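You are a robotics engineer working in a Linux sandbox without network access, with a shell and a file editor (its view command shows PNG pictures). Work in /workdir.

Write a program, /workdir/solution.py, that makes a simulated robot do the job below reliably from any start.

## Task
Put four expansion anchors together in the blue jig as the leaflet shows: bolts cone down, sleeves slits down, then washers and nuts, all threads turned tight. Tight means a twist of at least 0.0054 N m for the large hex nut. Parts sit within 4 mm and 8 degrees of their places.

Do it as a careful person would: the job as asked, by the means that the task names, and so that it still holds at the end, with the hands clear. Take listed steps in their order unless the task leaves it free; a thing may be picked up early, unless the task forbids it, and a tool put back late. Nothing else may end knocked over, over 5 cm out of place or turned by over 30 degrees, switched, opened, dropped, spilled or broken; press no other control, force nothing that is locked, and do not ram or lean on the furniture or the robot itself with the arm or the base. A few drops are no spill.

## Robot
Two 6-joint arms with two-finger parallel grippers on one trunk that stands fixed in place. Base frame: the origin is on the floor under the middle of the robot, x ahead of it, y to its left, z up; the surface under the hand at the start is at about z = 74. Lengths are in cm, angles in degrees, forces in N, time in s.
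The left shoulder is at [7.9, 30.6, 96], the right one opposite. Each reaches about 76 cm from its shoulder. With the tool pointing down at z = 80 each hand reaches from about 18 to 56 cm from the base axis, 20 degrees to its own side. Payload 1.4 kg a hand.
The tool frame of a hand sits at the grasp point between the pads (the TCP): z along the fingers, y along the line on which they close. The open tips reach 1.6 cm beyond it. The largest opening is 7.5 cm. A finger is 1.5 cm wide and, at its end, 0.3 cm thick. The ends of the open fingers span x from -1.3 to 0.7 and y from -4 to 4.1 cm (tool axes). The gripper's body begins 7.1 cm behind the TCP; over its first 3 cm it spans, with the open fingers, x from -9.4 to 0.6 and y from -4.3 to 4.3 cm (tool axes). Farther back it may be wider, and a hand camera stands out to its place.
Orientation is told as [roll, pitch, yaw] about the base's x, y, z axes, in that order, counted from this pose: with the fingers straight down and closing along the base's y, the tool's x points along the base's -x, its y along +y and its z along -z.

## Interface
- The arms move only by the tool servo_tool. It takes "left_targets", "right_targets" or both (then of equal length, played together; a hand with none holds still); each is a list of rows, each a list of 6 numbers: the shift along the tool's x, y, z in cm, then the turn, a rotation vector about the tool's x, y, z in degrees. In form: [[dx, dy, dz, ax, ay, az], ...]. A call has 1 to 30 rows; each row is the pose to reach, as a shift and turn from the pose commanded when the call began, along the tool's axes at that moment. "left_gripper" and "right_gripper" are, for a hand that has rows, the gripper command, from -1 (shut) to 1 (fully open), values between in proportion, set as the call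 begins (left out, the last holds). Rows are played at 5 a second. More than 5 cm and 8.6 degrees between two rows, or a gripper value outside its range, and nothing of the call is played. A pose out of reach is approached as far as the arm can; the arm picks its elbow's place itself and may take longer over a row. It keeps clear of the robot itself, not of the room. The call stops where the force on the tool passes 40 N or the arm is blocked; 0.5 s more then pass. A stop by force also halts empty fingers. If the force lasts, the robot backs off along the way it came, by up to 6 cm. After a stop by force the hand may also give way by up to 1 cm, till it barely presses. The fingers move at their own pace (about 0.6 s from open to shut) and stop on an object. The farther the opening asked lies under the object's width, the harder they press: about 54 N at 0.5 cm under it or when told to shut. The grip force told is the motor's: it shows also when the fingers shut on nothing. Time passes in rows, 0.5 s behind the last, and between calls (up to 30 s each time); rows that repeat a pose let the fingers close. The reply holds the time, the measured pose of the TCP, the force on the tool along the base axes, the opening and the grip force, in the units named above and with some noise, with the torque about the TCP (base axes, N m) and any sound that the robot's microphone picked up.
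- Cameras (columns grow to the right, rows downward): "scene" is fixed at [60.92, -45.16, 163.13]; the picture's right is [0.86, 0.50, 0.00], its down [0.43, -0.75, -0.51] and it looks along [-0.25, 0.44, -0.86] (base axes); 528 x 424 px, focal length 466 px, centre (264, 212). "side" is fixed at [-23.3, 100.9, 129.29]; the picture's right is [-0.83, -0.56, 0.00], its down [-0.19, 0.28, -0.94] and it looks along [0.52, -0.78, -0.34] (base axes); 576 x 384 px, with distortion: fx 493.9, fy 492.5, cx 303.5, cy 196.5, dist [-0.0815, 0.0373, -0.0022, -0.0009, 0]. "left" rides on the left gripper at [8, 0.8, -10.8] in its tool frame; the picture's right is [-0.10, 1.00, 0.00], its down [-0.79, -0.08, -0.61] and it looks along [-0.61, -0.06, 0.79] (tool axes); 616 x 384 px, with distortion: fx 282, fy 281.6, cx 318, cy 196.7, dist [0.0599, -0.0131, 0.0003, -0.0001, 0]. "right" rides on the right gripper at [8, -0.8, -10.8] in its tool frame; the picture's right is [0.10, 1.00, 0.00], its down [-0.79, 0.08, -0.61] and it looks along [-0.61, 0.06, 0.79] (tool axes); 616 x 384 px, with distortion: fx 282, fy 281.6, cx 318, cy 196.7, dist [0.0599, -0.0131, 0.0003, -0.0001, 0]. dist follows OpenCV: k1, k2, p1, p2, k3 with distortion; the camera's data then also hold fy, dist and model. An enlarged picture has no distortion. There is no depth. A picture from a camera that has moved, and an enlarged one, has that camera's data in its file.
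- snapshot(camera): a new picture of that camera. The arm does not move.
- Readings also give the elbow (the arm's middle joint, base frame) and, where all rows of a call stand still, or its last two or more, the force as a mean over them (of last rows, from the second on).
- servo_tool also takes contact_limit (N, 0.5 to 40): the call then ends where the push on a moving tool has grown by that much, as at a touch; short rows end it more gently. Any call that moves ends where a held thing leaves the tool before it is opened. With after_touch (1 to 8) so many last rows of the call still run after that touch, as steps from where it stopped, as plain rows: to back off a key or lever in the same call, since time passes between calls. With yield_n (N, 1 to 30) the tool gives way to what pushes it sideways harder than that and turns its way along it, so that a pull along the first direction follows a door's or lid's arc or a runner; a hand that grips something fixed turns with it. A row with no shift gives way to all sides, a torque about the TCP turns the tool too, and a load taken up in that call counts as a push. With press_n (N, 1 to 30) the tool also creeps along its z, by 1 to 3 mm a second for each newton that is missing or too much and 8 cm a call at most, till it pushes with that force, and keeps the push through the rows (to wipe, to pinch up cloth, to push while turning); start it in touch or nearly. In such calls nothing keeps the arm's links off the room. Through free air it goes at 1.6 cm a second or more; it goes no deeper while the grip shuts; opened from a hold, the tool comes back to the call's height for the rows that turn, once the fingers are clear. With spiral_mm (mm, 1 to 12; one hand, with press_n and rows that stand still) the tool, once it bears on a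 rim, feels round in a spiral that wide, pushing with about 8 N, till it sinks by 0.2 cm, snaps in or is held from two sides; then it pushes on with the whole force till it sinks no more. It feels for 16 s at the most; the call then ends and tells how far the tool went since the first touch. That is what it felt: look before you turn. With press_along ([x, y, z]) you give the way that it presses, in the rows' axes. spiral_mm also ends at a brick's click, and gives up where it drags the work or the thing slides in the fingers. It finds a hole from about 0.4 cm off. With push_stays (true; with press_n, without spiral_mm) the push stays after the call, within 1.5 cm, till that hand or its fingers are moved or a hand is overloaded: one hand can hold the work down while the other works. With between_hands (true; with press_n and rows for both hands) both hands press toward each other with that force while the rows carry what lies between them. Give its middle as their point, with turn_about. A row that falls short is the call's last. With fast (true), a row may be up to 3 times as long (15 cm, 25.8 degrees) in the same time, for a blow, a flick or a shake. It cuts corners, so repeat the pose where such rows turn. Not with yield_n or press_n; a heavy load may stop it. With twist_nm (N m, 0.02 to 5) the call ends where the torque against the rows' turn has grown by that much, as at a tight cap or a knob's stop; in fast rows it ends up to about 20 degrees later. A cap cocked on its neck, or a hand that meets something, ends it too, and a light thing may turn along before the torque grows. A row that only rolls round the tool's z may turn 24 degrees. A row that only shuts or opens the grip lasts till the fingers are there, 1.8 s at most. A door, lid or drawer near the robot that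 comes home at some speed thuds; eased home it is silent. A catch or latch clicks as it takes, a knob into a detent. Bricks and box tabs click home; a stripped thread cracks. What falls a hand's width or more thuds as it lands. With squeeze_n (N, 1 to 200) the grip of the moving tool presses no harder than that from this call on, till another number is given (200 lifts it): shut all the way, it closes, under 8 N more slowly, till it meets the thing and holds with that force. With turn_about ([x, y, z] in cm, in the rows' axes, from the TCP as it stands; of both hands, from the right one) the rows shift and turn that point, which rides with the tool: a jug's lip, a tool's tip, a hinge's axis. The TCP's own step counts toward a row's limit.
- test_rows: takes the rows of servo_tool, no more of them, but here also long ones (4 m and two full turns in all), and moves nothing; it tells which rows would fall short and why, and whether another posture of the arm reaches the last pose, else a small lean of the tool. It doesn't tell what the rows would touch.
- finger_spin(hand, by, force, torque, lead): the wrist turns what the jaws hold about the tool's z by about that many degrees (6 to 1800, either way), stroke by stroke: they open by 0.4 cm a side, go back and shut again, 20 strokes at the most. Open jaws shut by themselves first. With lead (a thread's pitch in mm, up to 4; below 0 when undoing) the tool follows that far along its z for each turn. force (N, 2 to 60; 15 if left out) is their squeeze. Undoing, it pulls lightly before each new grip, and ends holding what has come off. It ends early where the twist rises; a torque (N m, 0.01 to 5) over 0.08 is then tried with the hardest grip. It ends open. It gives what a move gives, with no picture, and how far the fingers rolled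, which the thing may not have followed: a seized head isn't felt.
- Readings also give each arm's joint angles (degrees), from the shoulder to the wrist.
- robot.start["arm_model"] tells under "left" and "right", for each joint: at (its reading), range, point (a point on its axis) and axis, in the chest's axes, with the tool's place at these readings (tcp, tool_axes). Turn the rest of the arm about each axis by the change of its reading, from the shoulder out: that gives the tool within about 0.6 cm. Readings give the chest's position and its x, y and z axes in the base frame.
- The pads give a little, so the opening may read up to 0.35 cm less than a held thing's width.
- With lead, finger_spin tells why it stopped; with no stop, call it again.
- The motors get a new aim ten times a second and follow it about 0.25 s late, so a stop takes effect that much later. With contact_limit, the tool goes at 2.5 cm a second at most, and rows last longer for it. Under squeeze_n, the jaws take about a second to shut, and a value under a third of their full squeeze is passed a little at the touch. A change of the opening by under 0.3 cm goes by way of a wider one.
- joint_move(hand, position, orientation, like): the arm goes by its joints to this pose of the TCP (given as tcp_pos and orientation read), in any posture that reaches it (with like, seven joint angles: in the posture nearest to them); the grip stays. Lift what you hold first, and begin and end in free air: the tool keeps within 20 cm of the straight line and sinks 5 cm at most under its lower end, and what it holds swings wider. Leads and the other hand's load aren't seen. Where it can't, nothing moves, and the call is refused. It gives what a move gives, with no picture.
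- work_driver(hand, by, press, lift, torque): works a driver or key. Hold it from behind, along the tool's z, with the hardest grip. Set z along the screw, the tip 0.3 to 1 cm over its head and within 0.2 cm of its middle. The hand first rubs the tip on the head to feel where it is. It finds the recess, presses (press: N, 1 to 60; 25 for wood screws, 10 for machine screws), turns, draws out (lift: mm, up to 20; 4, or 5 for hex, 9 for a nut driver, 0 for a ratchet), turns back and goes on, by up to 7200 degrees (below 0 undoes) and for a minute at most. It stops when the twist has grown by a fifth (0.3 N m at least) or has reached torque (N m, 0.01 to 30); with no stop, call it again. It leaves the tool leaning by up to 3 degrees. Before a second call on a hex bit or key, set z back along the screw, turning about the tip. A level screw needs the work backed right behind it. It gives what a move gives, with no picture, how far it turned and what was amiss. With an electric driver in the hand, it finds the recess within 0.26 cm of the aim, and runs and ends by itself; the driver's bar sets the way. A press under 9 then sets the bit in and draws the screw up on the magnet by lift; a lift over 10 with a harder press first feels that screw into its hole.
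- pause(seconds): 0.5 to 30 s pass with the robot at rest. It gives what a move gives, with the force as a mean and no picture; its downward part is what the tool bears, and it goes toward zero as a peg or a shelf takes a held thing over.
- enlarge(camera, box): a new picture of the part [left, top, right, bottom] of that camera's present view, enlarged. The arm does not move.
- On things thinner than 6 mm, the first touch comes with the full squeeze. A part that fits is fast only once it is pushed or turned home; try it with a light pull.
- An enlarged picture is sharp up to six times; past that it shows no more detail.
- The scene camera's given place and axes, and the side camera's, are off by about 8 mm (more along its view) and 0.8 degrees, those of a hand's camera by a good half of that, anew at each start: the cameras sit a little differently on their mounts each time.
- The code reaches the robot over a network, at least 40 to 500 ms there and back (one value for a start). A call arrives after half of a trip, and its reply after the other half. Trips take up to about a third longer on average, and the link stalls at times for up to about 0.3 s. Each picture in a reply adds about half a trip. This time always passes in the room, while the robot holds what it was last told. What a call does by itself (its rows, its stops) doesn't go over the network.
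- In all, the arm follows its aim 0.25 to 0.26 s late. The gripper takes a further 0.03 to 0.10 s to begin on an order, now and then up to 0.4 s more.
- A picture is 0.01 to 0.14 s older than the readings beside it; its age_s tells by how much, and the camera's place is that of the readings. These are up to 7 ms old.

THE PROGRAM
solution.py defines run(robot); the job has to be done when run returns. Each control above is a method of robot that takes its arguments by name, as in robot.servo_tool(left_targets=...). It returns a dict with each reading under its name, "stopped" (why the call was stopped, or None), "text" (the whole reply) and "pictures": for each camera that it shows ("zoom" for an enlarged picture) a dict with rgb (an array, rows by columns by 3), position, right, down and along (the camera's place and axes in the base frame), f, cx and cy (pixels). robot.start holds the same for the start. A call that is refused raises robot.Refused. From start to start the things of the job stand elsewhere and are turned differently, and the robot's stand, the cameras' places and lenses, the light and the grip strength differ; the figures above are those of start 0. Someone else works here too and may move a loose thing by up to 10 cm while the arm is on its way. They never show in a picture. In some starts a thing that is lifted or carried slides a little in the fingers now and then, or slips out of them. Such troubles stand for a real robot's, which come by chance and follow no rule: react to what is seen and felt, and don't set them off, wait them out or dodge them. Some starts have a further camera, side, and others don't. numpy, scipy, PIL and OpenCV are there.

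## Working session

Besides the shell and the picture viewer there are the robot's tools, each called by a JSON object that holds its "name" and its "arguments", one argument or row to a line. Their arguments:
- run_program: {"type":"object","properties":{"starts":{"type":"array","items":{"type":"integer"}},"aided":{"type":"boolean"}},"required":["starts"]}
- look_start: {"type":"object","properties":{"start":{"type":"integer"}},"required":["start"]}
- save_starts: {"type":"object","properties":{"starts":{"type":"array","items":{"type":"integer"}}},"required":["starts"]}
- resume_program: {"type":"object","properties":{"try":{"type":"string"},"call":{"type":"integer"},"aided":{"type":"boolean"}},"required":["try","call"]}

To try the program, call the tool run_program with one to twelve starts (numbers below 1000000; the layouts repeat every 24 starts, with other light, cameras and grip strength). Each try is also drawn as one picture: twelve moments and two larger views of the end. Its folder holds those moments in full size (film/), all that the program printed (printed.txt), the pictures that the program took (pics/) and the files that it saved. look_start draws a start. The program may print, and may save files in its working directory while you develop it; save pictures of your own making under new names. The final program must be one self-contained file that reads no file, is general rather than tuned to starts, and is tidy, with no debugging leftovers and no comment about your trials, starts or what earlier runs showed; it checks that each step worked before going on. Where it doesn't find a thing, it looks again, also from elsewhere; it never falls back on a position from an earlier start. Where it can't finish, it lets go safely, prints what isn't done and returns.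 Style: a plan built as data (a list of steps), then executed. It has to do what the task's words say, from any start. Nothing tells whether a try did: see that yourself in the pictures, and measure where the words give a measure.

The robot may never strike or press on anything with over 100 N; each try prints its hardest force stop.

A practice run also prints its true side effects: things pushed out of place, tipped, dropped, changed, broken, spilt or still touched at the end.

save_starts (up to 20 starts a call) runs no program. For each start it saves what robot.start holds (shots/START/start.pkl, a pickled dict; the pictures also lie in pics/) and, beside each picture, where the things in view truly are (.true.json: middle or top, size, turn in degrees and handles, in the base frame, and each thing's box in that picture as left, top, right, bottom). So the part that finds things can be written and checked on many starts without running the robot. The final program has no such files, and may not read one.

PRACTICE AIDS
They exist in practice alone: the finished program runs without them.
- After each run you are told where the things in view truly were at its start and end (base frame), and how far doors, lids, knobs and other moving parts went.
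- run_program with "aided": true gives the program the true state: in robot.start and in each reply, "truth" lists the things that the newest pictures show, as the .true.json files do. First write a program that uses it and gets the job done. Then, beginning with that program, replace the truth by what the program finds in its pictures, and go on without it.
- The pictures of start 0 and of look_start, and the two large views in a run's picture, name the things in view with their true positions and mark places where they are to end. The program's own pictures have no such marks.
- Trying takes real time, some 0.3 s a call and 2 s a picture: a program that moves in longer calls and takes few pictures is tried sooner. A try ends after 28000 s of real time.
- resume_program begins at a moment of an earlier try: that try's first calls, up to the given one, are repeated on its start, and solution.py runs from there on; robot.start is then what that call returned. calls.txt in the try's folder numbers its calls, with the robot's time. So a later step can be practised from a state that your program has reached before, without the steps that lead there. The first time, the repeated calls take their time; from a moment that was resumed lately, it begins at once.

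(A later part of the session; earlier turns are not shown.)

```bash
cd /workdir; cat dev/src/e_find.py dev/src/f_bench.py
```

```text
# ------------------------------------------------------------------- finding

def doubt(T, about, turns, shifts):
    """The doubt in a pose for a Fit, from turns about a point and from shifts, in the room's axes."""
    R, lever = T[:3, :3].T, T[:3, 3] - about
    return np.array([np.r_[R @ turn, R @ np.cross(np.radians(turn), lever)] for turn in turns]
                    + [np.r_[0, 0, 0, R @ shift] for shift in shifts]).T


def camera_doubt(view, T, turn, shift):
    """The doubt in the camera's pose, as a doubt in the pose T of a thing that it sees."""
    return doubt(T, view.eye, turn * np.eye(3), shift * np.eye(3))


def dark_holes(view):
    """Pixels of dark round spots in the jig's deep blue."""
    red, green, blue = np.moveaxis(view.image, -1, 0)
    body = (blue > 1.35 * red) & (blue > 1.2 * green) & (blue > 25)
    around = cv2.morphologyEx(blue, cv2.MORPH_CLOSE, np.ones((35, 35), np.uint8))
    labels, _ = ndi.label((blue < 0.55 * around) & (view.hidden == 0))
    spots = []
    for index, box in enumerate(ndi.find_objects(labels), 1):
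        box = tuple(slice(max(s.start - 7, 0), s.stop + 7) for s in box)
        spot = labels[box] == index
        if not 20 < spot.sum() < 1200:
            continue
        rim = ndi.binary_dilation(spot, iterations=6) & ~ndi.binary_dilation(spot, iterations=2)
        if body[box][rim].mean() > 0.8:
            row, column = ndi.center_of_mass(spot)
            spots.append((column + box[1].start, row + box[0].start))
    return np.array(spots).reshape(-1, 2)


def spot_jig(view):
    """The empty jig, from a row of four holes anywhere in the picture, or None."""
    pixels = dark_holes(view)
    spots = view.on_level(pixels, JIG_TOP - 0.15)
    best = None
    for i, j in itertools.combinations(range(len(spots)), 2):
        if not 16.5 < norm(spots[j] - spots[i]) < 23.5:
            continue
        thirds = [spots[i] + (spots[j] - spots[i]) * k / 3 for k in (1, 2)]
        inner = [int(np.argmin(np.linalg.norm(spots - p, axis=1))) for p in thirds]
        if max(norm(spots[k] - p) for k, p in zip(inner, thirds)) > 1.0:
            continue
        guess = frame(rot(Z * bearing(spots[j] - spots[i])), (spots[i] + spots[j]) / 2 + 0.15 * Z)
        root = np.hstack([camera_doubt(view, guess, 3.0, 0.6), np.diag([0, 0, 9, 3, 3, 0])[:, 2:5]])
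        holes, seen = [(x, 0, -0.15) for x in HOLES], pixels[[i, *inner, j]]
        w = least_squares(lambda w: np.r_[w, 2 * (view.project(apply(guess @ nudge(root @ w), holes))
                                                  - seen).ravel()], np.zeros(9)).x
        fit = Fit(view, jig_shape(), guess @ nudge(root @ w), [3, 2, 2, 0.5, 0.5, 0.5])
        if fit.score > 0.55 and (best is None or fit.score > best.score):
            best = fit
    return best

def refit(view, shape, T, reach, turn, slack):
    """Finds a level thing again within `reach` cm and `turn` degrees of T.

    `slack` is the doubt in the camera's turn and shift.
    """
    yaws = np.linspace(-turn, turn, 2 * math.ceil(turn / 3) + 1)
    start = search(view, shape, [T @ frame(rot(Z * yaw)) for yaw in yaws], max(0.12, reach / 16),
                   reach * X, reach * Y)[1]
    root = np.hstack([camera_doubt(view, start, *slack), np.diag([0, 0, 2, 0.5, 0.5, 0])[:, 2:5]])
    return Fit(view, shape, start, root, (7, 5, 4, 3, 2, 2) if reach > 2 else (4, 3, 2, 2))


def table_cells(step):
    xs, ys = np.meshgrid(np.arange(8, 84, step), np.arange(-56, 80, step), indexing="ij")
    return np.stack([xs, ys, np.full(xs.shape, TABLE + 0.3)], -1)


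def steepness(view, cells):
    """How squarely a picture looks down on each cell; zero where it does not show it."""
    local = apply(inv(view.pose), cells)
    return view.shows(view.project(cells)) * (local[..., 2] > 5) * (view.eye[2] - TABLE) ** 2 / (local ** 2).sum(-1)


def table_tint(views):
    """The tint of the bare table in these pictures."""
    cells = table_cells(1.0)
    tints = np.vstack([view.sample(view.project(cells), view.tint())[steepness(view, cells) > 0.4]
                       for view in views])
    return np.median(tints[tints[:, 0] < np.percentile(tints[:, 0], 10) + 0.25], 0)


class TableMap:
    """The table from above: for each cell, how surely it is bare, blue or white."""

    STEP = 0.5

    def __init__(self, views):
        self.cells, wood = table_cells(self.STEP), table_tint(views)
        votes, weights = 0, 0
        for view in views:
            pixels, weight = view.project(self.cells), steepness(view, self.cells)
            blue, green = np.moveaxis(view.sample(pixels, view.tint()) - wood, -1, 0)
            bright = view.sample(pixels).min(-1) > 80
            votes = votes + weight * np.array([(abs(blue) < 0.22) & (abs(green) < 0.1), blue > 0.85,
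                                               (blue > 0.22) & (blue < 0.8) & bright])
            weights = weights + weight
        self.seen = weights > 0.1
        self.bare, self.blue, self.white = (votes / (weights + 0.01)).astype(np.float32)

    def best(self, patches, allowed, turn):
        """The level pose at which some patches, each (map, x0, x1, y0, y1), cover their maps best."""
        xs, ys = np.meshgrid(*[np.arange(-50, 51) * self.STEP] * 2, indexing="ij")
        found = []
        for yaw in np.arange(-turn, turn + 0.1, 2.0):
            x, y, _ = np.moveaxis(np.dstack([xs, ys, xs * 0]) @ rot(Z * yaw), -1, 0)
            score = 0
            for values, x0, x1, y0, y1 in patches:
                kernel = ((x > x0) & (x < x1) & (y > y0) & (y < y1)).astype(np.float32)
                score = score + cv2.filter2D(values, -1, kernel / kernel.sum(), borderType=cv2.BORDER_CONSTANT)
            score = score * allowed / len(patches)
            at = np.unravel_index(score.argmax(), score.shape)
            found.append((score[at], *self.cells[at][:2], yaw))
        score, x, y, yaw = max(found)
        return flat(x, y, yaw) if score > 0.55 else None

    def tray(self, name, allowed):
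        a, b = TRAY_HALF[name]
        inside = [(self.blue, x, x + a, y, y + b) for x in (-a, 0) for y in (-b, 0)]
        around = [(self.bare, -a - 2, -a, -b, b), (self.bare, a, a + 2, -b, b),
                  (self.bare, -a, a, -b - 2, -b), (self.bare, -a, a, b, b + 2)]
        return self.best(inside + around, allowed, 30)

    def leaflet(self):
        """The middle of the leaflet's front foot."""
        half = LEAFLET_HALF
        patches = [(self.white, 0, 2, -half, 0), (self.white, 0, 2, 0, half), (self.white, 0, 8, -half, half),
                   (self.bare, -2, 0, -half, half)]
        return self.best(patches, self.cells[..., 0] > 30, 20)

    def front(self):
        """The x of the table's near edge."""
        return self.cells[np.argmax((self.bare > 0.5).sum(1) * self.STEP > 15), 0, 0]


def metal_map(view, wood):
    """How much of the picture about each pixel is a patch of bright steel, or the black inside of a tube."""
    blue, light = view.tint()[..., 0] - wood[0], view.image.mean(-1)
    around = cv2.medianBlur(np.clip(blue * 100 + 50, 0, 255).astype(np.uint8), 51) / 100 - 0.5
    steel = (blue > 0.2) & (blue < 0.9) & (abs(blue - around) > 0.12) & (light > 0.6 * cv2.blur(light, (31, 31)))
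    bore = light < 0.3 * cv2.morphologyEx(light, cv2.MORPH_CLOSE, np.ones((35, 35), np.uint8))
    patches = [cv2.morphologyEx((mask & (view.hidden == 0)).astype(np.float32), cv2.MORPH_OPEN, np.ones((size, size)))
               for mask, size in ((steel, 2), (bore, 7))]
    return cv2.GaussianBlur(np.maximum(*patches), (0, 0), 2.5)


def scan(view, wood, kind, poses, cells, count):
    """Poses at which a wide picture may show a part, the likeliest first.

    The part is sought in some poses about the origin, carried to each of some cells.
    """
    if not poses:
        return []
    metal = metal_map(view, wood)
    maps = view.edge_maps(1.3) * np.clip(0.45 + 3 * metal, 0, 1) + 0.1 * metal
    maps[:, view.hidden > 0] = UNSEEN
    near, scores = cv2.dilate(metal, np.ones((9, 9))), np.zeros((len(poses), *cells.shape[:2]))
    for score, T in zip(scores, poses):
        top = apply(T, Z * kind.length)[2]
        shape = above(kind.shapes[0], top - 1.5) if top > 3 else kind.shapes[0]
        usable = (steepness(view, cells + Z * top) > 0.3) & (view.sample(view.project(cells + Z * top), near) > 0.1)
        for i, j in itertools.product(*(range(0, size, 32) for size in usable.shape)):
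            tile = np.s_[i:i + 32, j:j + 32]
            places = cells[tile][usable[tile]]
            if len(places):
                score[tile][usable[tile]] = match(view, maps, shape, shifted(T, places[0]), places - places[0], True)
    best, found = scores.max(0), []
    while len(found) < count and best.max() > (0.21 if kind.length > 3 else 0.3):
        i, j = np.unravel_index(best.argmax(), best.shape)
        found.append((best[i, j], shifted(poses[scores[:, i, j].argmax()], cells[i, j])))
        best[np.linalg.norm(cells - cells[i, j], axis=-1) < 1.9 + kind.length / 6] = 0
    return found


def slits_at_origin(view, T):
    """Whether a sleeve's slits, which show as thin dark lines, are at the end taken as its origin."""
    eye = apply(inv(T), view.eye)
    around = np.array([level(bearing(eye) + angle) for angle in np.arange(-62, 63, 2)]) * KINDS["sleeve"].radius
    marks = []
    for heights in (np.linspace(0.3, 2.1, 19), np.linspace(4.5, 6.3, 19)):
        strip = view.sample(view.project(apply(T, around + heights[:, None, None] * Z))).mean((0, 2))
        marks.append(np.log(strip + 5))
    lines = [(ndi.grey_closing(a - b, 11) - (a - b)).max() for a, b in (marks, marks[::-1])]
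    return lines[0] > lines[1]


def tip_depth(view, nut):
    """How far the bolt's end lies under the top of the nut, from its rim in the nut's bore."""
    maps, depths = view.edge_maps(1.5), np.arange(-0.3, 0.9, 0.02)
    T = shifted(nut, Z * NUT_HEIGHT)
    scores = match(view, maps, lambda eye: ring(0.45, 0, 40), T, -depths[:, None] * Z)
    return float(depths[scores.argmax()])


def presence(view, shapes, T):
    """The score of the best of some shapes, each laid on the picture very near a pose."""
    return max(Fit(view, shape, search(view, shape, [T], 0.035, 0.18 * X, 0.18 * Y)[1],
                   [0.3, 0.3, 0, 0.07, 0.07, 0.05]).score for shape in shapes)


def washer_under(view, nut):
    """Whether a washer shows all round the foot of a nut."""
    view = view.without([apply(nut, [1.1 * level(turn) + Z * z for turn in range(0, 360, 60) for z in (0, 1)])], 0.02)
    return presence(view, KINDS["washer"].shapes, flat(*nut[:2, 3], 0, nut[2, 3] - 0.36)) > 0.4

# ----------------------------------------------------------------- the bench

@dataclass(eq=False)
class Thing:
    kind: str
    pose: np.ndarray

    @property
    def place(self):
        return self.pose[:3, 3]


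@dataclass(eq=False)
class Part(Thing):
    stowed: bool = False    # whether it lies where its tray is made to hold it

    @property
    def middle(self):
        return apply(self.pose, Z * KINDS[self.kind].length / 2)

    @property
    def lying(self):
        return abs(self.pose[2, 2]) < 0.55

    @property
    def tilted(self):
        return self.pose[2, 2] < 0.99

    @property
    def hull(self):
        return apply(self.pose, drum(KINDS[self.kind].radius, 0, KINDS[self.kind].length))


def lying_pose(kind, middle, yaw):
    """The pose of a part on its side, with the end that goes up pointing along `yaw`."""
    return frame(rot(Z * yaw) @ rot(Y * 90) @ rot(Z * 30), middle) @ frame(p=-Z * KINDS[kind].length / 2)


def rolled_pose(kind, spot, yaw):
    """The pose of a part that lies on its side on a spot."""
    height, dip = (0.68, 1.6) if kind == "bolt" else (KINDS[kind].width / 2, 0.0)
    middle = np.add(spot, Z * height)
    return turned(lying_pose(kind, middle, yaw), middle, level(yaw + 90) * dip)


def rest_poses(kind):
    """The ways in which a part may stand on a level surface, and those in which it may lie there."""
    standing = {"bolt": (), "nut": (0, 30)}.get(kind, (0,))
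    lying = {"washer": (), "nut": range(0, 180, 20)}.get(kind, range(0, 180, 10))
    return [flat(0, 0, yaw, 0) for yaw in standing], [rolled_pose(kind, (0, 0, 0), yaw) for yaw in lying]


def propped_poses(part, floor, eye):
    """Poses in which a part leans on something, all on one line of sight."""
    kind, middle, axis = KINDS[part.kind], part.middle, part.pose[:3, 2]
    if part.lying:
        poses = [turned(lying_pose(part.kind, middle, bearing(axis) + yaw), middle, level(bearing(axis) + 90) * dip)
                 for yaw in range(-12, 13, 3) for dip in (-24, -16, -8, 8, 16, 24)]
    else:
        poses = [turned(flat(*middle[:2], yaw, middle[2] - kind.length / 2), middle, level(way) * tilt)
                 for yaw in ((0, 20, 40) if part.kind == "nut" else (0,))
                 for way in range(0, 360, 30) for tilt in (14, 28, 42)]
    sight = (eye - middle) / (eye - middle)[2]
    return [shifted(T, sight * (floor - Part(part.kind, T).hull[:, 2].min())) for T in poses]


def tray_load(tray):
    """The parts that a tray is made to hold, each in its cradle, on its peg or on the rail."""
    steps = np.arange(4) - 1.5
    if tray.kind == "bolt tray":
        return [Part("bolt", tray.pose @ lying_pose("bolt", (4.4 * k, 0, 2.05), -90), True) for k in steps]
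    return [Part(kind, tray.pose @ frame(p=(x, 4.6 * k, z)), True) for k in steps
            for kind, x, z in (("sleeve", 6.0, TRAY_FLOOR), ("washer", 0.0, 1.25))]


def tray_blocks(name):
    """A tray's rims and fittings, each as x, y, half sizes and height."""
    (a, b), steps = TRAY_HALF[name], np.arange(4) - 1.5
    blocks = [block for s in (-1, 1) for block in ((s * (a - 0.2), 0, 0.2, b, TRAY_RIM),
                                                   (0, s * (b - 0.2), a, 0.2, TRAY_RIM))]
    if name == "bolt tray":
        return blocks + [(4.4 * k, y, 1.0, 0.4, 2.0) for k in steps for y in (-2.9, 1.7)]
    return blocks + [(0, 0, 0.5, 8.8, 1.25)] + [(6.0, 4.6 * k, 0.6, 0.6, 2.0) for k in steps]


@functools.lru_cache(None)
def hand_balls(gap):
    """Balls that outline the hand, each as x, y, z and radius, in tool axes."""
    balls = [(8.3, 0, -11.5, 2.8), (-4.4, 0, -13, 4.5), (-4.4, 0, -18, 5.0)]
    for z in (TIP, 1.2, 0.8, 0.3, -0.4, -1.2, -2.5, -4.0, -5.5):
        thick = np.interp(-z, (-TIP, 1.06, 7.1), (0.3, 0.78, 3.35))
        balls += [(x, side * (gap / 2 + out), z, 0) for x in np.linspace(-0.75 - 0.84 * (TIP - z), 0.48, 5)
                  for side in (-1, 1) for out in (0, thick)]
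    balls += [(x, y * wide, z, 0) for x in np.linspace(-9.4, 0.7, 5) for y in np.linspace(-1, 1, 5)
              for z, wide in ((-7.1, 4.3), (-10.0, 6.0))]
    return np.array(balls)


def beside(points, blocks):
    """Level distance from each point to each block; below zero inside."""
    dx, dy = points[..., None, 0] - blocks[:, 0], points[..., None, 1] - blocks[:, 1]
    a = abs(dx * blocks[:, 2] + dy * blocks[:, 3]) - blocks[:, 4]
    b = abs(dy * blocks[:, 2] - dx * blocks[:, 3]) - blocks[:, 5]
    return np.hypot(np.maximum(a, 0), np.maximum(b, 0)) + np.minimum(np.maximum(a, b), 0)


def room(T, balls, blocks):
    """The least distance between some balls, carried at T, and the blocks."""
    points = apply(T, balls[:, :3])
    side, over = beside(points, blocks), points[:, 2:] - blocks[:, 6]
    distance = np.hypot(np.maximum(side, 0), np.maximum(over, 0)) + np.minimum(np.maximum(side, over), 0)
    return (distance - balls[:, 3:]).min()


def rise(T, balls, blocks, margin):
    """How far some balls, carried at T, must go up to pass over the blocks."""
    points, radii = apply(T, balls[:, :3]), balls[:, 3:] + margin
    return max(0.0, ((blocks[:, 6] + radii - points[:, 2:]) * (beside(points, blocks) < radii)).max())


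def block(T, x, y, a, b, height):
    """An upright box on the table: its middle, the direction of its x, its half sizes, its top."""
    return (*apply(T, (x, y, 0))[:2], T[0, 0], T[1, 0], a, b, TABLE + height)


class Bench:
    """What is known of the things on the table."""

    def __init__(self):
        self.jig = self.leaflet = self.front = None
        self.trays, self.loose = [], []
        self.fitted = [[] for _ in HOLES]
        self.failed = []            # tool poses at which the hand failed to take a part

    def hole(self, index, height=0.0):
        return apply(self.jig.pose, (HOLES[index], 0, height))

    def parts(self, kind):
        return [part for part in self.loose if part.kind == kind]

    def failures_at(self, part):
        return [T for T in self.failed if norm(T[:3, 3] - part.middle) < 3.5]

    def tray_at(self, point, margin=0.0):
        for tray in self.trays:
            if (abs(apply(inv(tray.pose), point)[:2]) < np.add(TRAY_HALF[tray.kind], margin)).all():
                return tray
        return None

    def floor(self, points):
        """The height of the surface that a part rests on at some points."""
        heights = TABLE
        for thing, half, top in ([(tray, TRAY_HALF[tray.kind], TABLE + TRAY_FLOOR) for tray in self.trays]
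                                 + [(self.jig, (JIG_LENGTH / 2, JIG_WIDTH / 2), JIG_TOP)]):
            heights = np.where((abs(apply(inv(thing.pose), points)[..., :2]) < half).all(-1), top, heights)
        return heights[()]

    def move(self, thing, T):
        """Gives the jig or a tray a new level pose; what lies on a tray goes along."""
        T = flat(*T[:2, 3], yaw_of(T), thing.place[2])
        for part in self.loose:
            if self.tray_at(part.middle) is thing:
                part.pose = T @ inv(thing.pose) @ part.pose
        thing.pose = T

    def shape(self, thing):
        if thing.kind == "jig":
            return jig_shape([k for k, parts in enumerate(self.fitted) if not parts])
        return tray_shape(thing.kind)

    def anchor_hulls(self):
        return [self.hole(k) + drum(max(KINDS[kind].radius for kind in parts), 0, BOLT_TIP)
                for k, parts in enumerate(self.fitted) if parts]

    def jig_hull(self):
        return apply(self.jig.pose, box_corners(JIG_LENGTH / 2, JIG_WIDTH / 2, -JIG_HEIGHT, 0))

    def leaflet_hull(self):
        return apply(self.leaflet, [(x, s * LEAFLET_HALF, z) for s in (-1, 1) for x, z in ((0, 0), (9, 28), (18, 0))])

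    def anchor_blocks(self, but=None):
        radii = {k: max(KINDS[kind].radius for kind in parts) for k, parts in enumerate(self.fitted) if parts}
        return [block(self.jig.pose, HOLES[k], 0, radius, radius, JIG_HEIGHT + BOLT_TIP + 0.1)
                for k, radius in radii.items() if k != but]

    def blocks(self, but=None, floors=True):
        """Everything as upright boxes, but for one thing or the anchor in one hole."""
        everywhere = np.eye(4)
        if self.leaflet is None:
            return np.array([block(everywhere, 0, 0, 200, 200, 10), block(everywhere, 155, 0, 100, 200, 30)])
        blocks = [block(self.leaflet, 9, 0, 9 - 0.3 * z, LEAFLET_HALF, z + 4) for z in range(0, 28, 4)]
        if floors:
            blocks.append(block(everywhere, 0, 0, 200, 200, -0.5))
            blocks += [block(tray.pose, 0, 0, *TRAY_HALF[tray.kind], TRAY_FLOOR - 0.5) for tray in self.trays]
        blocks += [block(tray.pose, *row) for tray in self.trays for row in tray_blocks(tray.kind)]
        if but is not self.jig:
            top = JIG_HEIGHT - 0.5 * (isinstance(but, Part) and self.floor(but.middle) == JIG_TOP)
            blocks += [block(self.jig.pose, 0, 0, JIG_LENGTH / 2, JIG_WIDTH / 2, top)] + self.anchor_blocks(but)
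        for part in self.loose:
            if part is not but:
                T = flat(*part.middle[:2], bearing(part.pose[:3, 2 if part.lying else 0]))
                blocks.append(block(T, 0, 0, *apply(inv(T), part.hull).max(0)))
        return np.array(blocks)
```

```bash
cd /workdir; cat dev/src/g_plan.py dev/src/h_scout.py
```

```text
# ------------------------------------------------------------------ planning

PAD = np.array([(0.48, 0, -6.0), (0.48, 0, TIP), (-0.75, 0, TIP), (-7.1, 0, -6.0)])
CAMERA = np.array([8, 0, -10.7])
FIRST_TURN = 120                # degrees by which the thread is started


def viewpoint(at, heading, lean, distance):
    """The tool pose from which a place shows in the free part of the hand's picture."""
    R = attitude(heading, lean)
    return frame(R, at - R @ (distance * rot(-Y * 22) @ Z + CAMERA))


@functools.lru_cache(None)
def pad_point(lean, under):
    """The middle of a leaning pad at a height over its lowest corner, in tool axes."""
    R = attitude(0, lean)
    corners = PAD @ R.T
    low = corners[:, 2].argmin()
    height = corners[low, 2] + under
    middle = np.mean([np.interp(height, edge[:, 2], edge[:, 0]) for edge in (corners[low::-1], corners[low:])])
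    return R.T @ (middle, 0, height)


def grasp_choices(part, floor):
    """How a part may be taken. Each choice comes with its cost: headings, leans, rolls about the
    heading, then holds (the height on the part's axis, and how far the tips go under it)."""
    if part.lying:
        along = {"bolt": 4.8, "sleeve": 4.6}.get(part.kind, KINDS[part.kind].length / 2)
        clear = apply(part.pose, Z * along)[2] - floor
        down = bearing(-part.pose[:3, 2])
        return ({down: 0, down + 180: 0.5}, {40: 0, 30: 0.3, 50: 0.3, 15: 0.8},
                {0: 0, 12: 0.3, -12: 0.3, 24: 0.8, -24: 0.8},
                {(along, round(min(1.15, clear - 0.15), 1)): 0, (along, round(min(0.7, clear - 0.35), 1)): 0.4})
    headings = {heading: 0 for heading in range(0, 360, 15)}
    if part.tilted and part.kind != "sleeve":
        uphill, clear = bearing(-part.pose[:3, 2]), part.middle[2] - floor
        return ({uphill + turn + off: turn / 400 + abs(off) / 40 for turn in (0, 180) for off in (-15, 0, 15)},
                {0: 0, 15: 0, 30: 0.2, 45: 0.6}, {0: 0},
                {(KINDS[part.kind].length / 2, round(np.clip(clear - 0.2, 0.2, 0.5), 1)): 0})
    if part.kind == "nut":
        return ({yaw_of(part.pose) + NUT_HOLD + 60 * k + off: abs(off) / 25 for k in range(6) for off in (-16, 0, 16)},
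                {0: 0, 10: 0.1, 20: 0.3, 32: 0.6, 45: 1.0, -12: 0.4}, {0: 0},
                {(0.65, 0.45): 0, (0.8, 0.35): 0.5, (0.9, 0.2): 1.6})
    if part.kind == "washer":
        hold = (0.12, 0.45) if part.place[2] - floor > 0.5 else (0.2, 0.2)
        return headings, {0: 0, 12: 0.1, 24: 0.3, 36: 0.6, 48: 1.0}, {0: 0}, {hold: 0}
    return (headings, {20: 0, 10: 0.2, 30: 0.2, 0: 0.5, 42: 0.6}, {0: 0},
            {(KINDS[part.kind].length - 1.0, 1.0): 0})


@dataclass
class Grasp:
    cost: float
    arm: Arm
    pose: np.ndarray
    gap: float
    clear: float        # from this far above it, the fingers are over the part


def hidden_from(T, part, blocks):
    """Whether some tall block stands between a part and the hand's camera, with the tool at T."""
    tall, top = blocks[blocks[:, 6] > TABLE + 3], np.r_[part.middle[:2], part.hull[:, 2].max()]
    shares = np.linspace(0.15, 0.9, 16)[:, None]
    sight = np.c_[top + (apply(T, CAMERA) - top) * shares, 0.2 + KINDS[part.kind].radius * (1 - shares)]
    return len(tall) > 0 and room(np.eye(4), sight, tall) < 0


def grasps(bench, arms, part):
    """The grasps of a part that the arms can make, the best first."""
    kind = KINDS[part.kind]
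    headings, leans, rolls, holds = grasp_choices(part, bench.floor(part.middle))
    blocks = bench.blocks(but=part)
    blocks, failed = blocks[beside(part.middle, blocks) < 24], bench.failures_at(part)
    variants = sorted((cost + 1.5 * abs(offset) + 0.3 * (spare < 1), hold, offset, kind.width + spare)
                      for hold, cost in holds.items() for offset in (0, 0.25, -0.25, 0.45, -0.45)
                      for spare in (1.6, 0.8))
    found = []
    for heading, lean, roll in itertools.product(headings, leans, rolls):
        R = rot(level(heading) * roll) @ attitude(heading, lean)

        def pose(hold, offset):
            return frame(R, apply(part.pose, Z * hold[0]) + offset * level(heading) - R @ pad_point(lean, hold[1]))

        T = pose(*variants[0][1:3])
        clear = part.hull[:, 2].max() - apply(T, PAD)[:, 2].min()
        eases = {arm: arm.ease(shifted(T, Z * (clear + 4))) for arm in arms}
        eases = {arm: min(ease, arm.ease(T)) for arm, ease in eases.items() if ease > 0}
        best = (np.inf,)
        for cost, hold, offset, gap in variants if eases else []:
            if cost < best[0]:
                T = pose(hold, offset)
                space = min(room(T, hand_balls(width), blocks) for width in (gap, kind.width))
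                best = min(best, (cost + 5 * max(0.0, 0.4 - space) + 15 * max(0.0, 0.1 - space), hold, offset, gap))
        for arm, ease in eases.items():
            T = pose(*best[1:3])
            cost = (best[0] + 2.5 * any(hidden_from(shifted(T, Z * (clear + up)), part, blocks) for up in (0.9, 4))
                    + headings[heading] + leans[lean] + rolls[roll] + 0.06 * max(0, 14 - ease)
                    + sum(max(0.0, 1 - apart(other, T)[1] / 50) for other in failed)
                    + 0.3 * (apart(arm.tool, T)[1] > 8) + 0.002 * abs(wrap(heading - bearing(part.middle - arm.base))))
            if ease > 0 and best[0] < 9:
                found.append(Grasp(cost, arm, T, best[3], clear))
    return sorted(found, key=lambda grasp: grasp.cost)


def spanner(at, heading):
    """The tool pose that holds a nut from above, with the finger tips on either side of a point on its axis."""
    R = attitude(heading)
    return frame(R, at - R @ (-0.25, 0, TIP))


def arc(at, start, end, step):
    """Such poses from one heading to another, at most `step` degrees apart."""
    return [spanner(at, heading) for heading in np.linspace(start, end, math.ceil(abs(end - start) / step - 0.01) + 1)]


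def levelling_lean(held):
    """The hand's lean at which a part, held at that pose, stands upright."""
    return math.degrees(math.atan2(-held[0, 2], -held[2, 2]))


def mouth_height(kind):
    """The height over the jig at which a part first meets what it goes into or onto."""
    return 0.0 if kind == "bolt" else BOLT_TIP


def placing(bench, arm, kind, held, hole):
    """The best tool pose that stands a held part at the mouth of its place, or None.

    From there the hand must be able to take it down to its seat and to give a nut its first turn.
    """
    if KINDS[kind].length < 3 and not -20 < levelling_lean(held) < (27 if kind == "washer" else 50):
        return None
    blocks, balls = bench.blocks(but=hole), hand_balls(KINDS[kind].width + 1.6)
    mouth, poses, scores = bench.hole(hole, mouth_height(kind)), [], []
    for yaw in range(0, 360, 15):
        T = flat(*mouth[:2], yaw, mouth[2]) @ inv(held)
        deep = shifted(T, Z * (KINDS[kind].seat - mouth_height(kind)))
        space = room(deep, balls, blocks)
        ease = min(arm.ease(deep), arm.ease(shifted(T, Z * KINDS[kind].hover))) if space > 0.3 else -90
        poses.append(T)
        scores.append(min(ease, 30) + 4 * min(space, 2.5) if ease > 1 else -90)
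    scores = np.min([np.roll(scores, k) for k in range(FIRST_TURN // 15 + 1 if kind == "nut" else 1)], 0)
    return poses[scores.argmax()] if scores.max() > 0 else None


def jig_routes(bench, arm, goals):
    """Ways to slide the jig to one of some goals, the best first, each with the parts in its way.

    A goal is a cost, x, y and the turn from where the jig stands; a way is rows of x, y and yaw.
    """
    start = np.array([*bench.jig.place[:2], yaw_of(bench.jig.pose)])
    areas = [(tray.pose, 0, *TRAY_HALF[tray.kind]) for tray in bench.trays] + [(bench.leaflet, 9, 9, LEAFLET_HALF)]
    blocks = np.array([block(T, x, 0, a, b, 1) for T, x, a, b in areas])
    corners = np.vstack([apply(T, box_corners(a, b, 0, 0)[::2] + x * X) for T, x, a, b in areas])
    parts = [part for part in bench.loose if not bench.tray_at(part.middle)]
    spots = np.vstack([corners] + [part.middle for part in parts])
    sizes = np.array([KINDS[part.kind].length / 2 * part.lying + KINDS[part.kind].radius for part in parts])
    rim = [(x, y) for x in np.linspace(-1, 1, 3) * JIG_LENGTH / 2 for y in (-JIG_WIDTH / 2, JIG_WIDTH / 2)]

    def spaces(states):
        """The room between the jig and the fixed things, and between it and each loose part."""
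        rows = states.reshape(-1, 3)
        c, s = np.cos(np.radians(rows[:, 2])), np.sin(np.radians(rows[:, 2]))
        points = np.array([(rows[:, 0] + x * c - y * s, rows[:, 1] + x * s + y * c) for x, y in rim]).transpose(2, 0, 1)
        near = beside(spots, np.c_[rows[:, :2], c, s, np.tile((JIG_LENGTH / 2, JIG_WIDTH / 2), (len(rows), 1))]).T
        fixed = np.min([beside(points, blocks).min((1, 2)), near[:, :len(corners)].min(1),
                        points[..., 0].min(1) - max(bench.front - 5, 12), rows[:, 0] - bench.front - 4], 0)
        return fixed.reshape(states.shape[:-1]), (near[:, len(corners):] - sizes).reshape(*states.shape[:-1], -1)

    def costs(ways):
        fixed, loose = spaces(ways)
        hit = loose.min(1) < np.minimum(1.3, loose_now - 0.2)
        roll = ways[..., 2] - np.degrees(np.arctan2(ways[..., 1] - arm.base[1], ways[..., 0] - arm.base[0]))
        roll = np.minimum(*(abs(wrap(roll + heading)).max(1) for heading in (0, 180)))
        return (20 * np.maximum(min(1.2, fixed_now) - fixed.min(1), 0) + 0.5 * (np.maximum(3 - fixed, 0) ** 2).mean(1)
                + np.where(hit, 1.2, 0.5 * np.maximum(np.minimum(2.5, loose_now) - loose.min(1), 0)).sum(1)
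                + np.maximum(roll - 106, 0)), hit

    fixed_now, loose_now = spaces(start)
    ends = np.array([(x, y, start[2] + turn) for _, x, y, turn in goals])
    prices = np.array([goal[0] for goal in goals])
    order = np.argsort(prices + costs(ends[:, None])[0])
    bends = np.array(list(itertools.product((0.3, 0.7), range(-12, 13, 3), range(-12, 13, 3), np.linspace(0, 1, 5))))
    found, shares = [], np.linspace(0, 1, 15)[:, None]
    for side in (-1, 1):
        for k in [k for k in order if side * goals[k][3] >= 0][:4]:
            vias = start + np.c_[bends[:, :1] * (ends[k] - start)[:2] + bends[:, 1:3], bends[:, 3] * goals[k][3]]
            ways = np.concatenate([start + (vias[:, None] - start) * shares,
                                   vias[:, None] + (ends[k] - vias[:, None]) * shares[1:]], 1)
            cost, hit = costs(ways)
            cost += prices[k] + 0.03 * np.linalg.norm(np.diff(ways, axis=1) * (1, 1, 0.3), axis=2).sum(1)
            found += [(cost[i], ways[i], list(itertools.compress(parts, hit[i]))) for i in np.argsort(cost)[:60:6]]
    return [(way, parts) for cost, way, parts in sorted(found, key=lambda route: route[0]) if cost < 30]


def jig_grip(bench, arm, way):
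    """A hold on the jig, in its own axes, with which the arm can follow a way; or None."""
    blocks, anchors, balls = bench.blocks(but=bench.jig), bench.anchor_blocks(), hand_balls(FULL_GAP)
    ends = [flat(*way[k], JIG_TOP) for k in (0, -1)]
    for along, lean in sorted(itertools.product((0, 3, -3, 6, -6), (0, 10, 22)), key=lambda c: abs(c[0]) + c[1] / 4):
        for heading, depth in itertools.product((0, 180), (2.2, 1.7, 1.3)):
            R = attitude(heading, lean)
            grip = frame(R, (along, 0, -0.4 * depth) - R @ pad_point(lean, 0.6 * depth))
            if (min(room(T @ grip, balls, blocks) for T in ends) > 0.2
                    and (not anchors or room(ends[0] @ grip, balls, np.array(anchors)) > 0.6)
                    and all(arm.ease(shifted(T @ grip, Z * 8)) > 0 for T in ends)
                    and all(arm.ease(flat(*state, JIG_TOP) @ grip) > 4 for state in way[::4])):
                return grip
    return None


# -------------------------------------------------------- moving and looking

# First views of the table, each as the place looked at, the heading and the lean.
OVERVIEW = [((40, 22), 0, 0), ((42, 46), 0, 10), ((51, 22), 0, 22), ((48, -6), -50, 28), ((32, 6), -90, 5)]
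SECOND_VIEWS = [((36, 8), -40, 0), ((34, 34), 40, 0), ((46, 10), -20, 15), ((44, 32), -70, 0), ((32, 20), -110, 0),
                ((34, -6), -70, 22)]
# Ways to look at one thing, each as the turn from facing it and the lean.
AROUND = [(0, 0), (60, 0), (-60, 0), (0, 30), (95, 10), (-95, 10), (45, 30), (-45, 30), (25, 45), (-25, 15),
          (25, 15), (-25, 45)]
TILES = list(itertools.product((29, 45, 60), (-24, 1, 26, 51)))
GOOD = 0.6          # the least score of a fit that is believed


class Scout:
    """Moves the hands about the bench and finds the things on it."""

    def __init__(self, robot):
        self.robot = robot
        self.left, self.right = self.arms = [Arm(robot, side) for side in ("left", "right")]
        self.bench = Bench()
        self.lost = None            # the kind of a part that has gone missing, where, and from which hand

    # -- moving

    def fly(self, arm, goal, gap=None):
        """Goes to a pose, rising over whatever is on the way."""
        blocks, balls = self.bench.blocks(), hand_balls(round(max(arm.gap, gap or 0), 1))
        if arm.load:
            balls = np.vstack([balls, np.pad(arm.load.hull, ((0, 0), (0, 1)))])
        for _ in range(2):
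            ways, lifts = [], []
            for T in arm.sweep(goal):
                inward = unit((arm.base - T[:3, 3]) * (1, 1, 0))
                for pull in (0, 2, -2, 4, 6, -4, 8, 11, 14, 0):
                    way = shifted(T, inward * pull)
                    lift = rise(way, balls, blocks, 2.0)
                    if lift < 17 and arm.ease(shifted(way, Z * lift)) > -5:
                        break
                ways.append(way)
                lifts.append(lift)
            ways = [shifted(way, Z * lift) for way, lift in zip(ways, ndi.maximum_filter1d(lifts, 3))]
            arm.lag = np.zeros(3)
            arm.play(ways[:1] + ways + ways[-1:] + [goal, goal], gap)
            self.check_load(arm)
            far, turn = apart(arm.tool, goal)
            if far < 1.5 and turn < 2.5:
                return
            arm.resume()
        raise Trouble(f"the {arm.side} hand was stopped on its way")

    def rest(self, arm):
        if not arm.resting:
            self.fly(arm, frame(attitude(20 * arm.sign), (28, 39 * arm.sign, 98)))
            arm.resting = True

    def travel(self, arm, goal, gap=None):
        self.rest(self.right if arm is self.left else self.left)
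        self.fly(arm, goal, gap)

    def check_load(self, arm):
        if arm.load and arm.gap < KINDS[arm.load.kind].width - 0.55:
            kind, arm.load = arm.load.kind, None
            self.lose(arm, kind, arm.place, "slipped out of the fingers")

    def lose(self, arm, kind, place, how):
        self.lost = kind, place, arm
        raise Trouble(f"the {kind} {how}")

    def vantages(self, arm, at, ways, distances):
        """Poses from which an arm can look at a place, one at most for each way of looking."""
        blocks, facing = self.bench.blocks(), bearing(at - arm.base)
        for turn, lean in ways:
            for distance in distances:
                T = viewpoint(at, facing + turn, lean, distance)
                if room(T, hand_balls(3.0), blocks) > 2.5 and arm.ease(T) > 4:
                    yield T
                    break

    def face(self, arm, at, distance, turn=0):
        """Takes a picture of a place, as squarely from above as the arm can; None if it is too far."""
        ways = sorted(itertools.product((0, 25, -25, 55, -55), range(0, 50, 8)), key=lambda w: abs(w[0]) / 3 + w[1])
        for T in self.vantages(arm, at, [(turn + more, lean) for more, lean in ways], (distance, distance + 5)):
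            self.travel(arm, T, None if arm.load else 0.4)
            return arm.look()
        return None

    # -- the jig and the trays

    def see(self, arm, view, thing, reach=1.2, turn=3, slack=(1.0, 0.3), least=45, guess=None):
        """The fit of the jig or a tray in a picture, or None."""
        hulls = self.bench.anchor_hulls() + ([apply(view.tool, arm.load.hull)] if arm.load else [])
        if thing is not self.bench.jig:
            view, hulls = view.blueness(), hulls + [self.bench.jig_hull()]
        view = view.without(hulls, 0.2)
        fit = refit(view, self.bench.shape(thing), thing.pose if guess is None else guess, reach, turn, slack)
        return fit if fit.score > GOOD and fit.count > least else None

    def circle(self, arm, thing, count, rough):
        """Sights a thing from several sides, for the calibration. Returns the pictures."""
        views, found = [], 0
        for T in self.vantages(arm, thing.place, AROUND, (30, 37, 45)):
            self.travel(arm, T, 0.4)
            views.append(arm.look())
            fit = self.see(arm, views[-1], thing, *((7, 9, (3.5, 0.7)) if rough else (2.5, 6, (2.0, 0.5))))
            if fit:
                arm.note(views[-1], thing, fit)
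                found += 1
                if found == count:
                    break
        return views

    def calibrate(self, arm, fixed=None):
        """Corrects an arm and the places of the things it has sighted, but for the `fixed` one."""
        if len(arm.sightings) < 2:
            raise Trouble(f"the {arm.side} camera has seen too little to calibrate its arm")
        for _ in range(2):
            poses, misses = arm.calibrate(fixed)
            arm.sightings = list(itertools.compress(arm.sightings, misses < 8))
            if misses.max() < 8 or not arm.sightings:
                break
        if np.median(misses) > 4:
            raise Trouble(f"the sightings of the {arm.side} camera do not agree")
        for thing, T in poses.items():
            self.bench.move(thing, T)

    def displace(self, thing, T):
        """Notes that the jig or a tray has been moved. Its old sightings stay with its old place."""
        before = copy.copy(thing)
        for arm in self.arms:
            arm.sightings = [(*s[:2], before, *s[3:]) if s[2] is thing else s for s in arm.sightings]
        self.bench.move(thing, T)

    def find_again(self, arm, thing):
        """Looks about for the jig or a tray that is not where it was."""
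        poses = [thing.pose @ flat(0, 0, yaw, 0) for yaw in range(-45, 46, 3)]
        for turn in (0, 60, -60):
            view = self.face(arm, thing.place, 38, turn)
            if view:
                guess = search(view.blueness(), self.bench.shape(thing), poses, 0.8, 13 * X, 13 * Y)[1]
                fit = self.see(arm, view, thing, 2.0, guess=guess)
                if fit and fit.score > 0.72:
                    return self.displace(thing, fit.pose)
        raise Trouble(f"the {thing.kind} was not found again")

    def track(self, arm, thing, least=45):
        """Corrects the place of the jig or a tray from where the hand is. Returns the fit, or None."""
        fit = self.see(arm, arm.look(), thing, least=least)
        if fit:
            self.bench.move(thing, fit.pose)
        return fit

    def see_jig(self, arm):
        """The jig's pose as the hand's camera shows it from where it is."""
        fit = self.track(arm, self.bench.jig, least=15)
        if not fit:
            self.find_again(arm, self.bench.jig)
            raise Trouble("the jig was not seen where it had been")
        return fit.pose

    def survey(self):
        """Calibrates both arms and finds everything on the table."""
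        left, right = self.arms
        bench = self.bench = Bench()
        for arm in self.arms:
            arm.sightings = []
            if arm.gap < FULL_GAP - 0.2:
                arm.grip(FULL_GAP)
            if arm.find_fingers() < 0.75:
                self.rest(arm)
                arm.find_fingers()
        views, fit = [], None
        for at, heading, lean in OVERVIEW + SECOND_VIEWS:
            if fit and len(views) >= len(OVERVIEW):
                break
            self.travel(left, viewpoint(np.r_[at, TABLE], heading, lean, 34), 0.4)
            views.append(left.look())
            fit = spot_jig(views[-1]) or fit
        if not fit:
            raise Trouble("the jig was not found")
        bench.jig = Thing("jig", flat(*fit.place[:2], yaw_of(fit.pose), JIG_TOP))
        views += self.circle(left, bench.jig, 5, rough=True)
        self.calibrate(left)
        for view in views:
            left.locate(view)

        table, left.wood = TableMap(views), table_tint(views)
        sides = {"bolt tray": table.cells[..., 1] > 18, "sleeve tray": table.cells[..., 1] < 18}
        trays, leaflet = [Thing(name, table.tray(name, side)) for name, side in sides.items()], table.leaflet()
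        if leaflet is None or any(tray.pose is None for tray in trays):
            raise Trouble("the trays and the leaflet were not all found")
        bench.trays, bench.leaflet, bench.front = trays, leaflet, table.front()
        bench.loose = [part for tray in trays for part in tray_load(tray)]
        for view, tray in itertools.product(views[:len(OVERVIEW)], trays):
            fit = self.see(left, view, tray, 2.5, 6, (2.0, 0.5))
            if fit and fit.count > 110:
                left.note(view, tray, fit)
        self.circle(left, trays[0], 3, rough=False)
        self.calibrate(left)

        views = self.circle(right, trays[1], 5, rough=True)
        self.calibrate(right, trays[1])
        self.circle(right, bench.jig, 2, rough=True)
        self.calibrate(right, bench.jig)
        right.wood = table_tint(views)
        self.hunt("nut", (42, -3))

    # -- the parts

    def examine(self, arm, part, reach, turn):
        """Looks closely for a part within `reach` cm and `turn` degrees of its pose, and corrects that."""
        kind = KINDS[part.kind]
        view, reverse = arm.look(part.hull, reach + 0.3), frame(rot(X * 180), Z * kind.length)

        def best_fit(poses, tilt, lift):
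            fits = []
            for shape, end in itertools.product(kind.shapes, (np.eye(4), reverse)[:1 + (part.kind == "bolt")]):
                T = search(view, shape, [T @ end for T in poses], max(0.06, reach / 20), reach * X, reach * Y)[1]
                root = doubt(T, apply(T, Z * kind.length / 2), (tilt * X, tilt * Y, 5 * Z), (0.4 * X, 0.4 * Y, lift * Z))
                fits.append(Fit(view, shape, T, root, (9, 7, 5, 4, 3, 2, 2) if part.lying else (5, 4, 3, 2, 2)))
            return max(fits, key=lambda fit: fit.score * (fit.count >= 25))

        yaws = range(-turn, turn + 1, 3 if part.lying else 6) if part.tilted or part.kind == "nut" else [0]
        fit = best_fit([turned(part.pose, part.middle, Z * yaw) for yaw in yaws], 1.5 if part.tilted else 0.5, 0.15)
        if fit.score < 0.75 and not part.stowed and (part.lying or part.kind != "sleeve"):
            other = best_fit(propped_poses(part, self.bench.floor(part.middle), view.eye), 4.0, 0.3)
            fit = other if other.score > fit.score + 0.12 else fit
        if fit.score < GOOD or fit.count < 25:
            return False
        part.pose = fit.pose
        if not part.tilted:
            part.pose = flat(*fit.place[:2], yaw_of(fit.pose), fit.place[2])
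        if part.lying and part.kind == "sleeve" and not slits_at_origin(view, part.pose):
            part.pose = part.pose @ reverse
        return True

    def missing(self, kind):
        """How many parts of a kind are neither fitted, nor held, nor known to lie somewhere."""
        return (sum(kind not in parts for parts in self.bench.fitted) - len(self.bench.parts(kind))
                - sum(arm.load.kind == kind for arm in self.arms if arm.load))

    def unexplained(self, view):
        """A wide picture without the known things that might be taken for a part."""
        bench = self.bench
        known = bench.anchor_hulls() + [bench.leaflet_hull()] + [part.hull for part in bench.loose]
        known += [bench.hole(k) + drum(0.7, 0, 0) for k in range(len(HOLES))]
        known += list(apply(bench.jig.pose, outline(view, jig_shape(()), bench.jig.pose)[0])[:, None])
        return view.without(known, 0.3)

    def spot(self, arm, view, kind):
        """Adds the parts of a kind that a wide picture, just taken, shows and that are not yet known."""
        bench, cells = self.bench, table_cells(0.25)
        cells = cells[cells[:, 0, 0] > bench.front + 1]
        cells[..., 2] = bench.floor(cells)
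        stowed = [part for tray in bench.trays for part in tray_load(tray) if part.kind == kind]
        for poses in rest_poses(kind):
            for _, T in scan(self.unexplained(view), arm.wood, KINDS[kind], poses, cells, 3):
                part = Part(kind, T)
                for choice in [other for other in stowed if norm((other.middle - part.middle)[:2]) < 1.5] + [part]:
                    if (self.missing(kind) and self.examine(arm, choice, 1.0, 12 if choice.lying else 30)
                            and all(norm(choice.middle - other.middle) > 1.2 for other in bench.loose)):
                        bench.loose.append(choice)
                        break

    def hunt(self, kind, place, turns=(0,)):
        """Looks at a place from some sides, then over the table tile by tile, until no part of a kind is missing."""
        start, arm = np.r_[place[:2], TABLE], None
        tiles = [(start, turn) for turn in turns]
        tiles += [(np.r_[tile, TABLE], turns[0]) for tile in TILES if norm(tile - start[:2]) > 6]
        while tiles and self.missing(kind):
            owners = [self.left if tile[1] > 12 else self.right for tile, _ in tiles]
            k = np.argmin([norm(tile - start) + 22 * (owner is not arm) for (tile, _), owner in zip(tiles, owners)])
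            arm, (tile, turn) = owners[k], tiles.pop(k)
            view = self.face(arm, tile, 27, turn)
            if view:
                self.spot(arm, view, kind)
```

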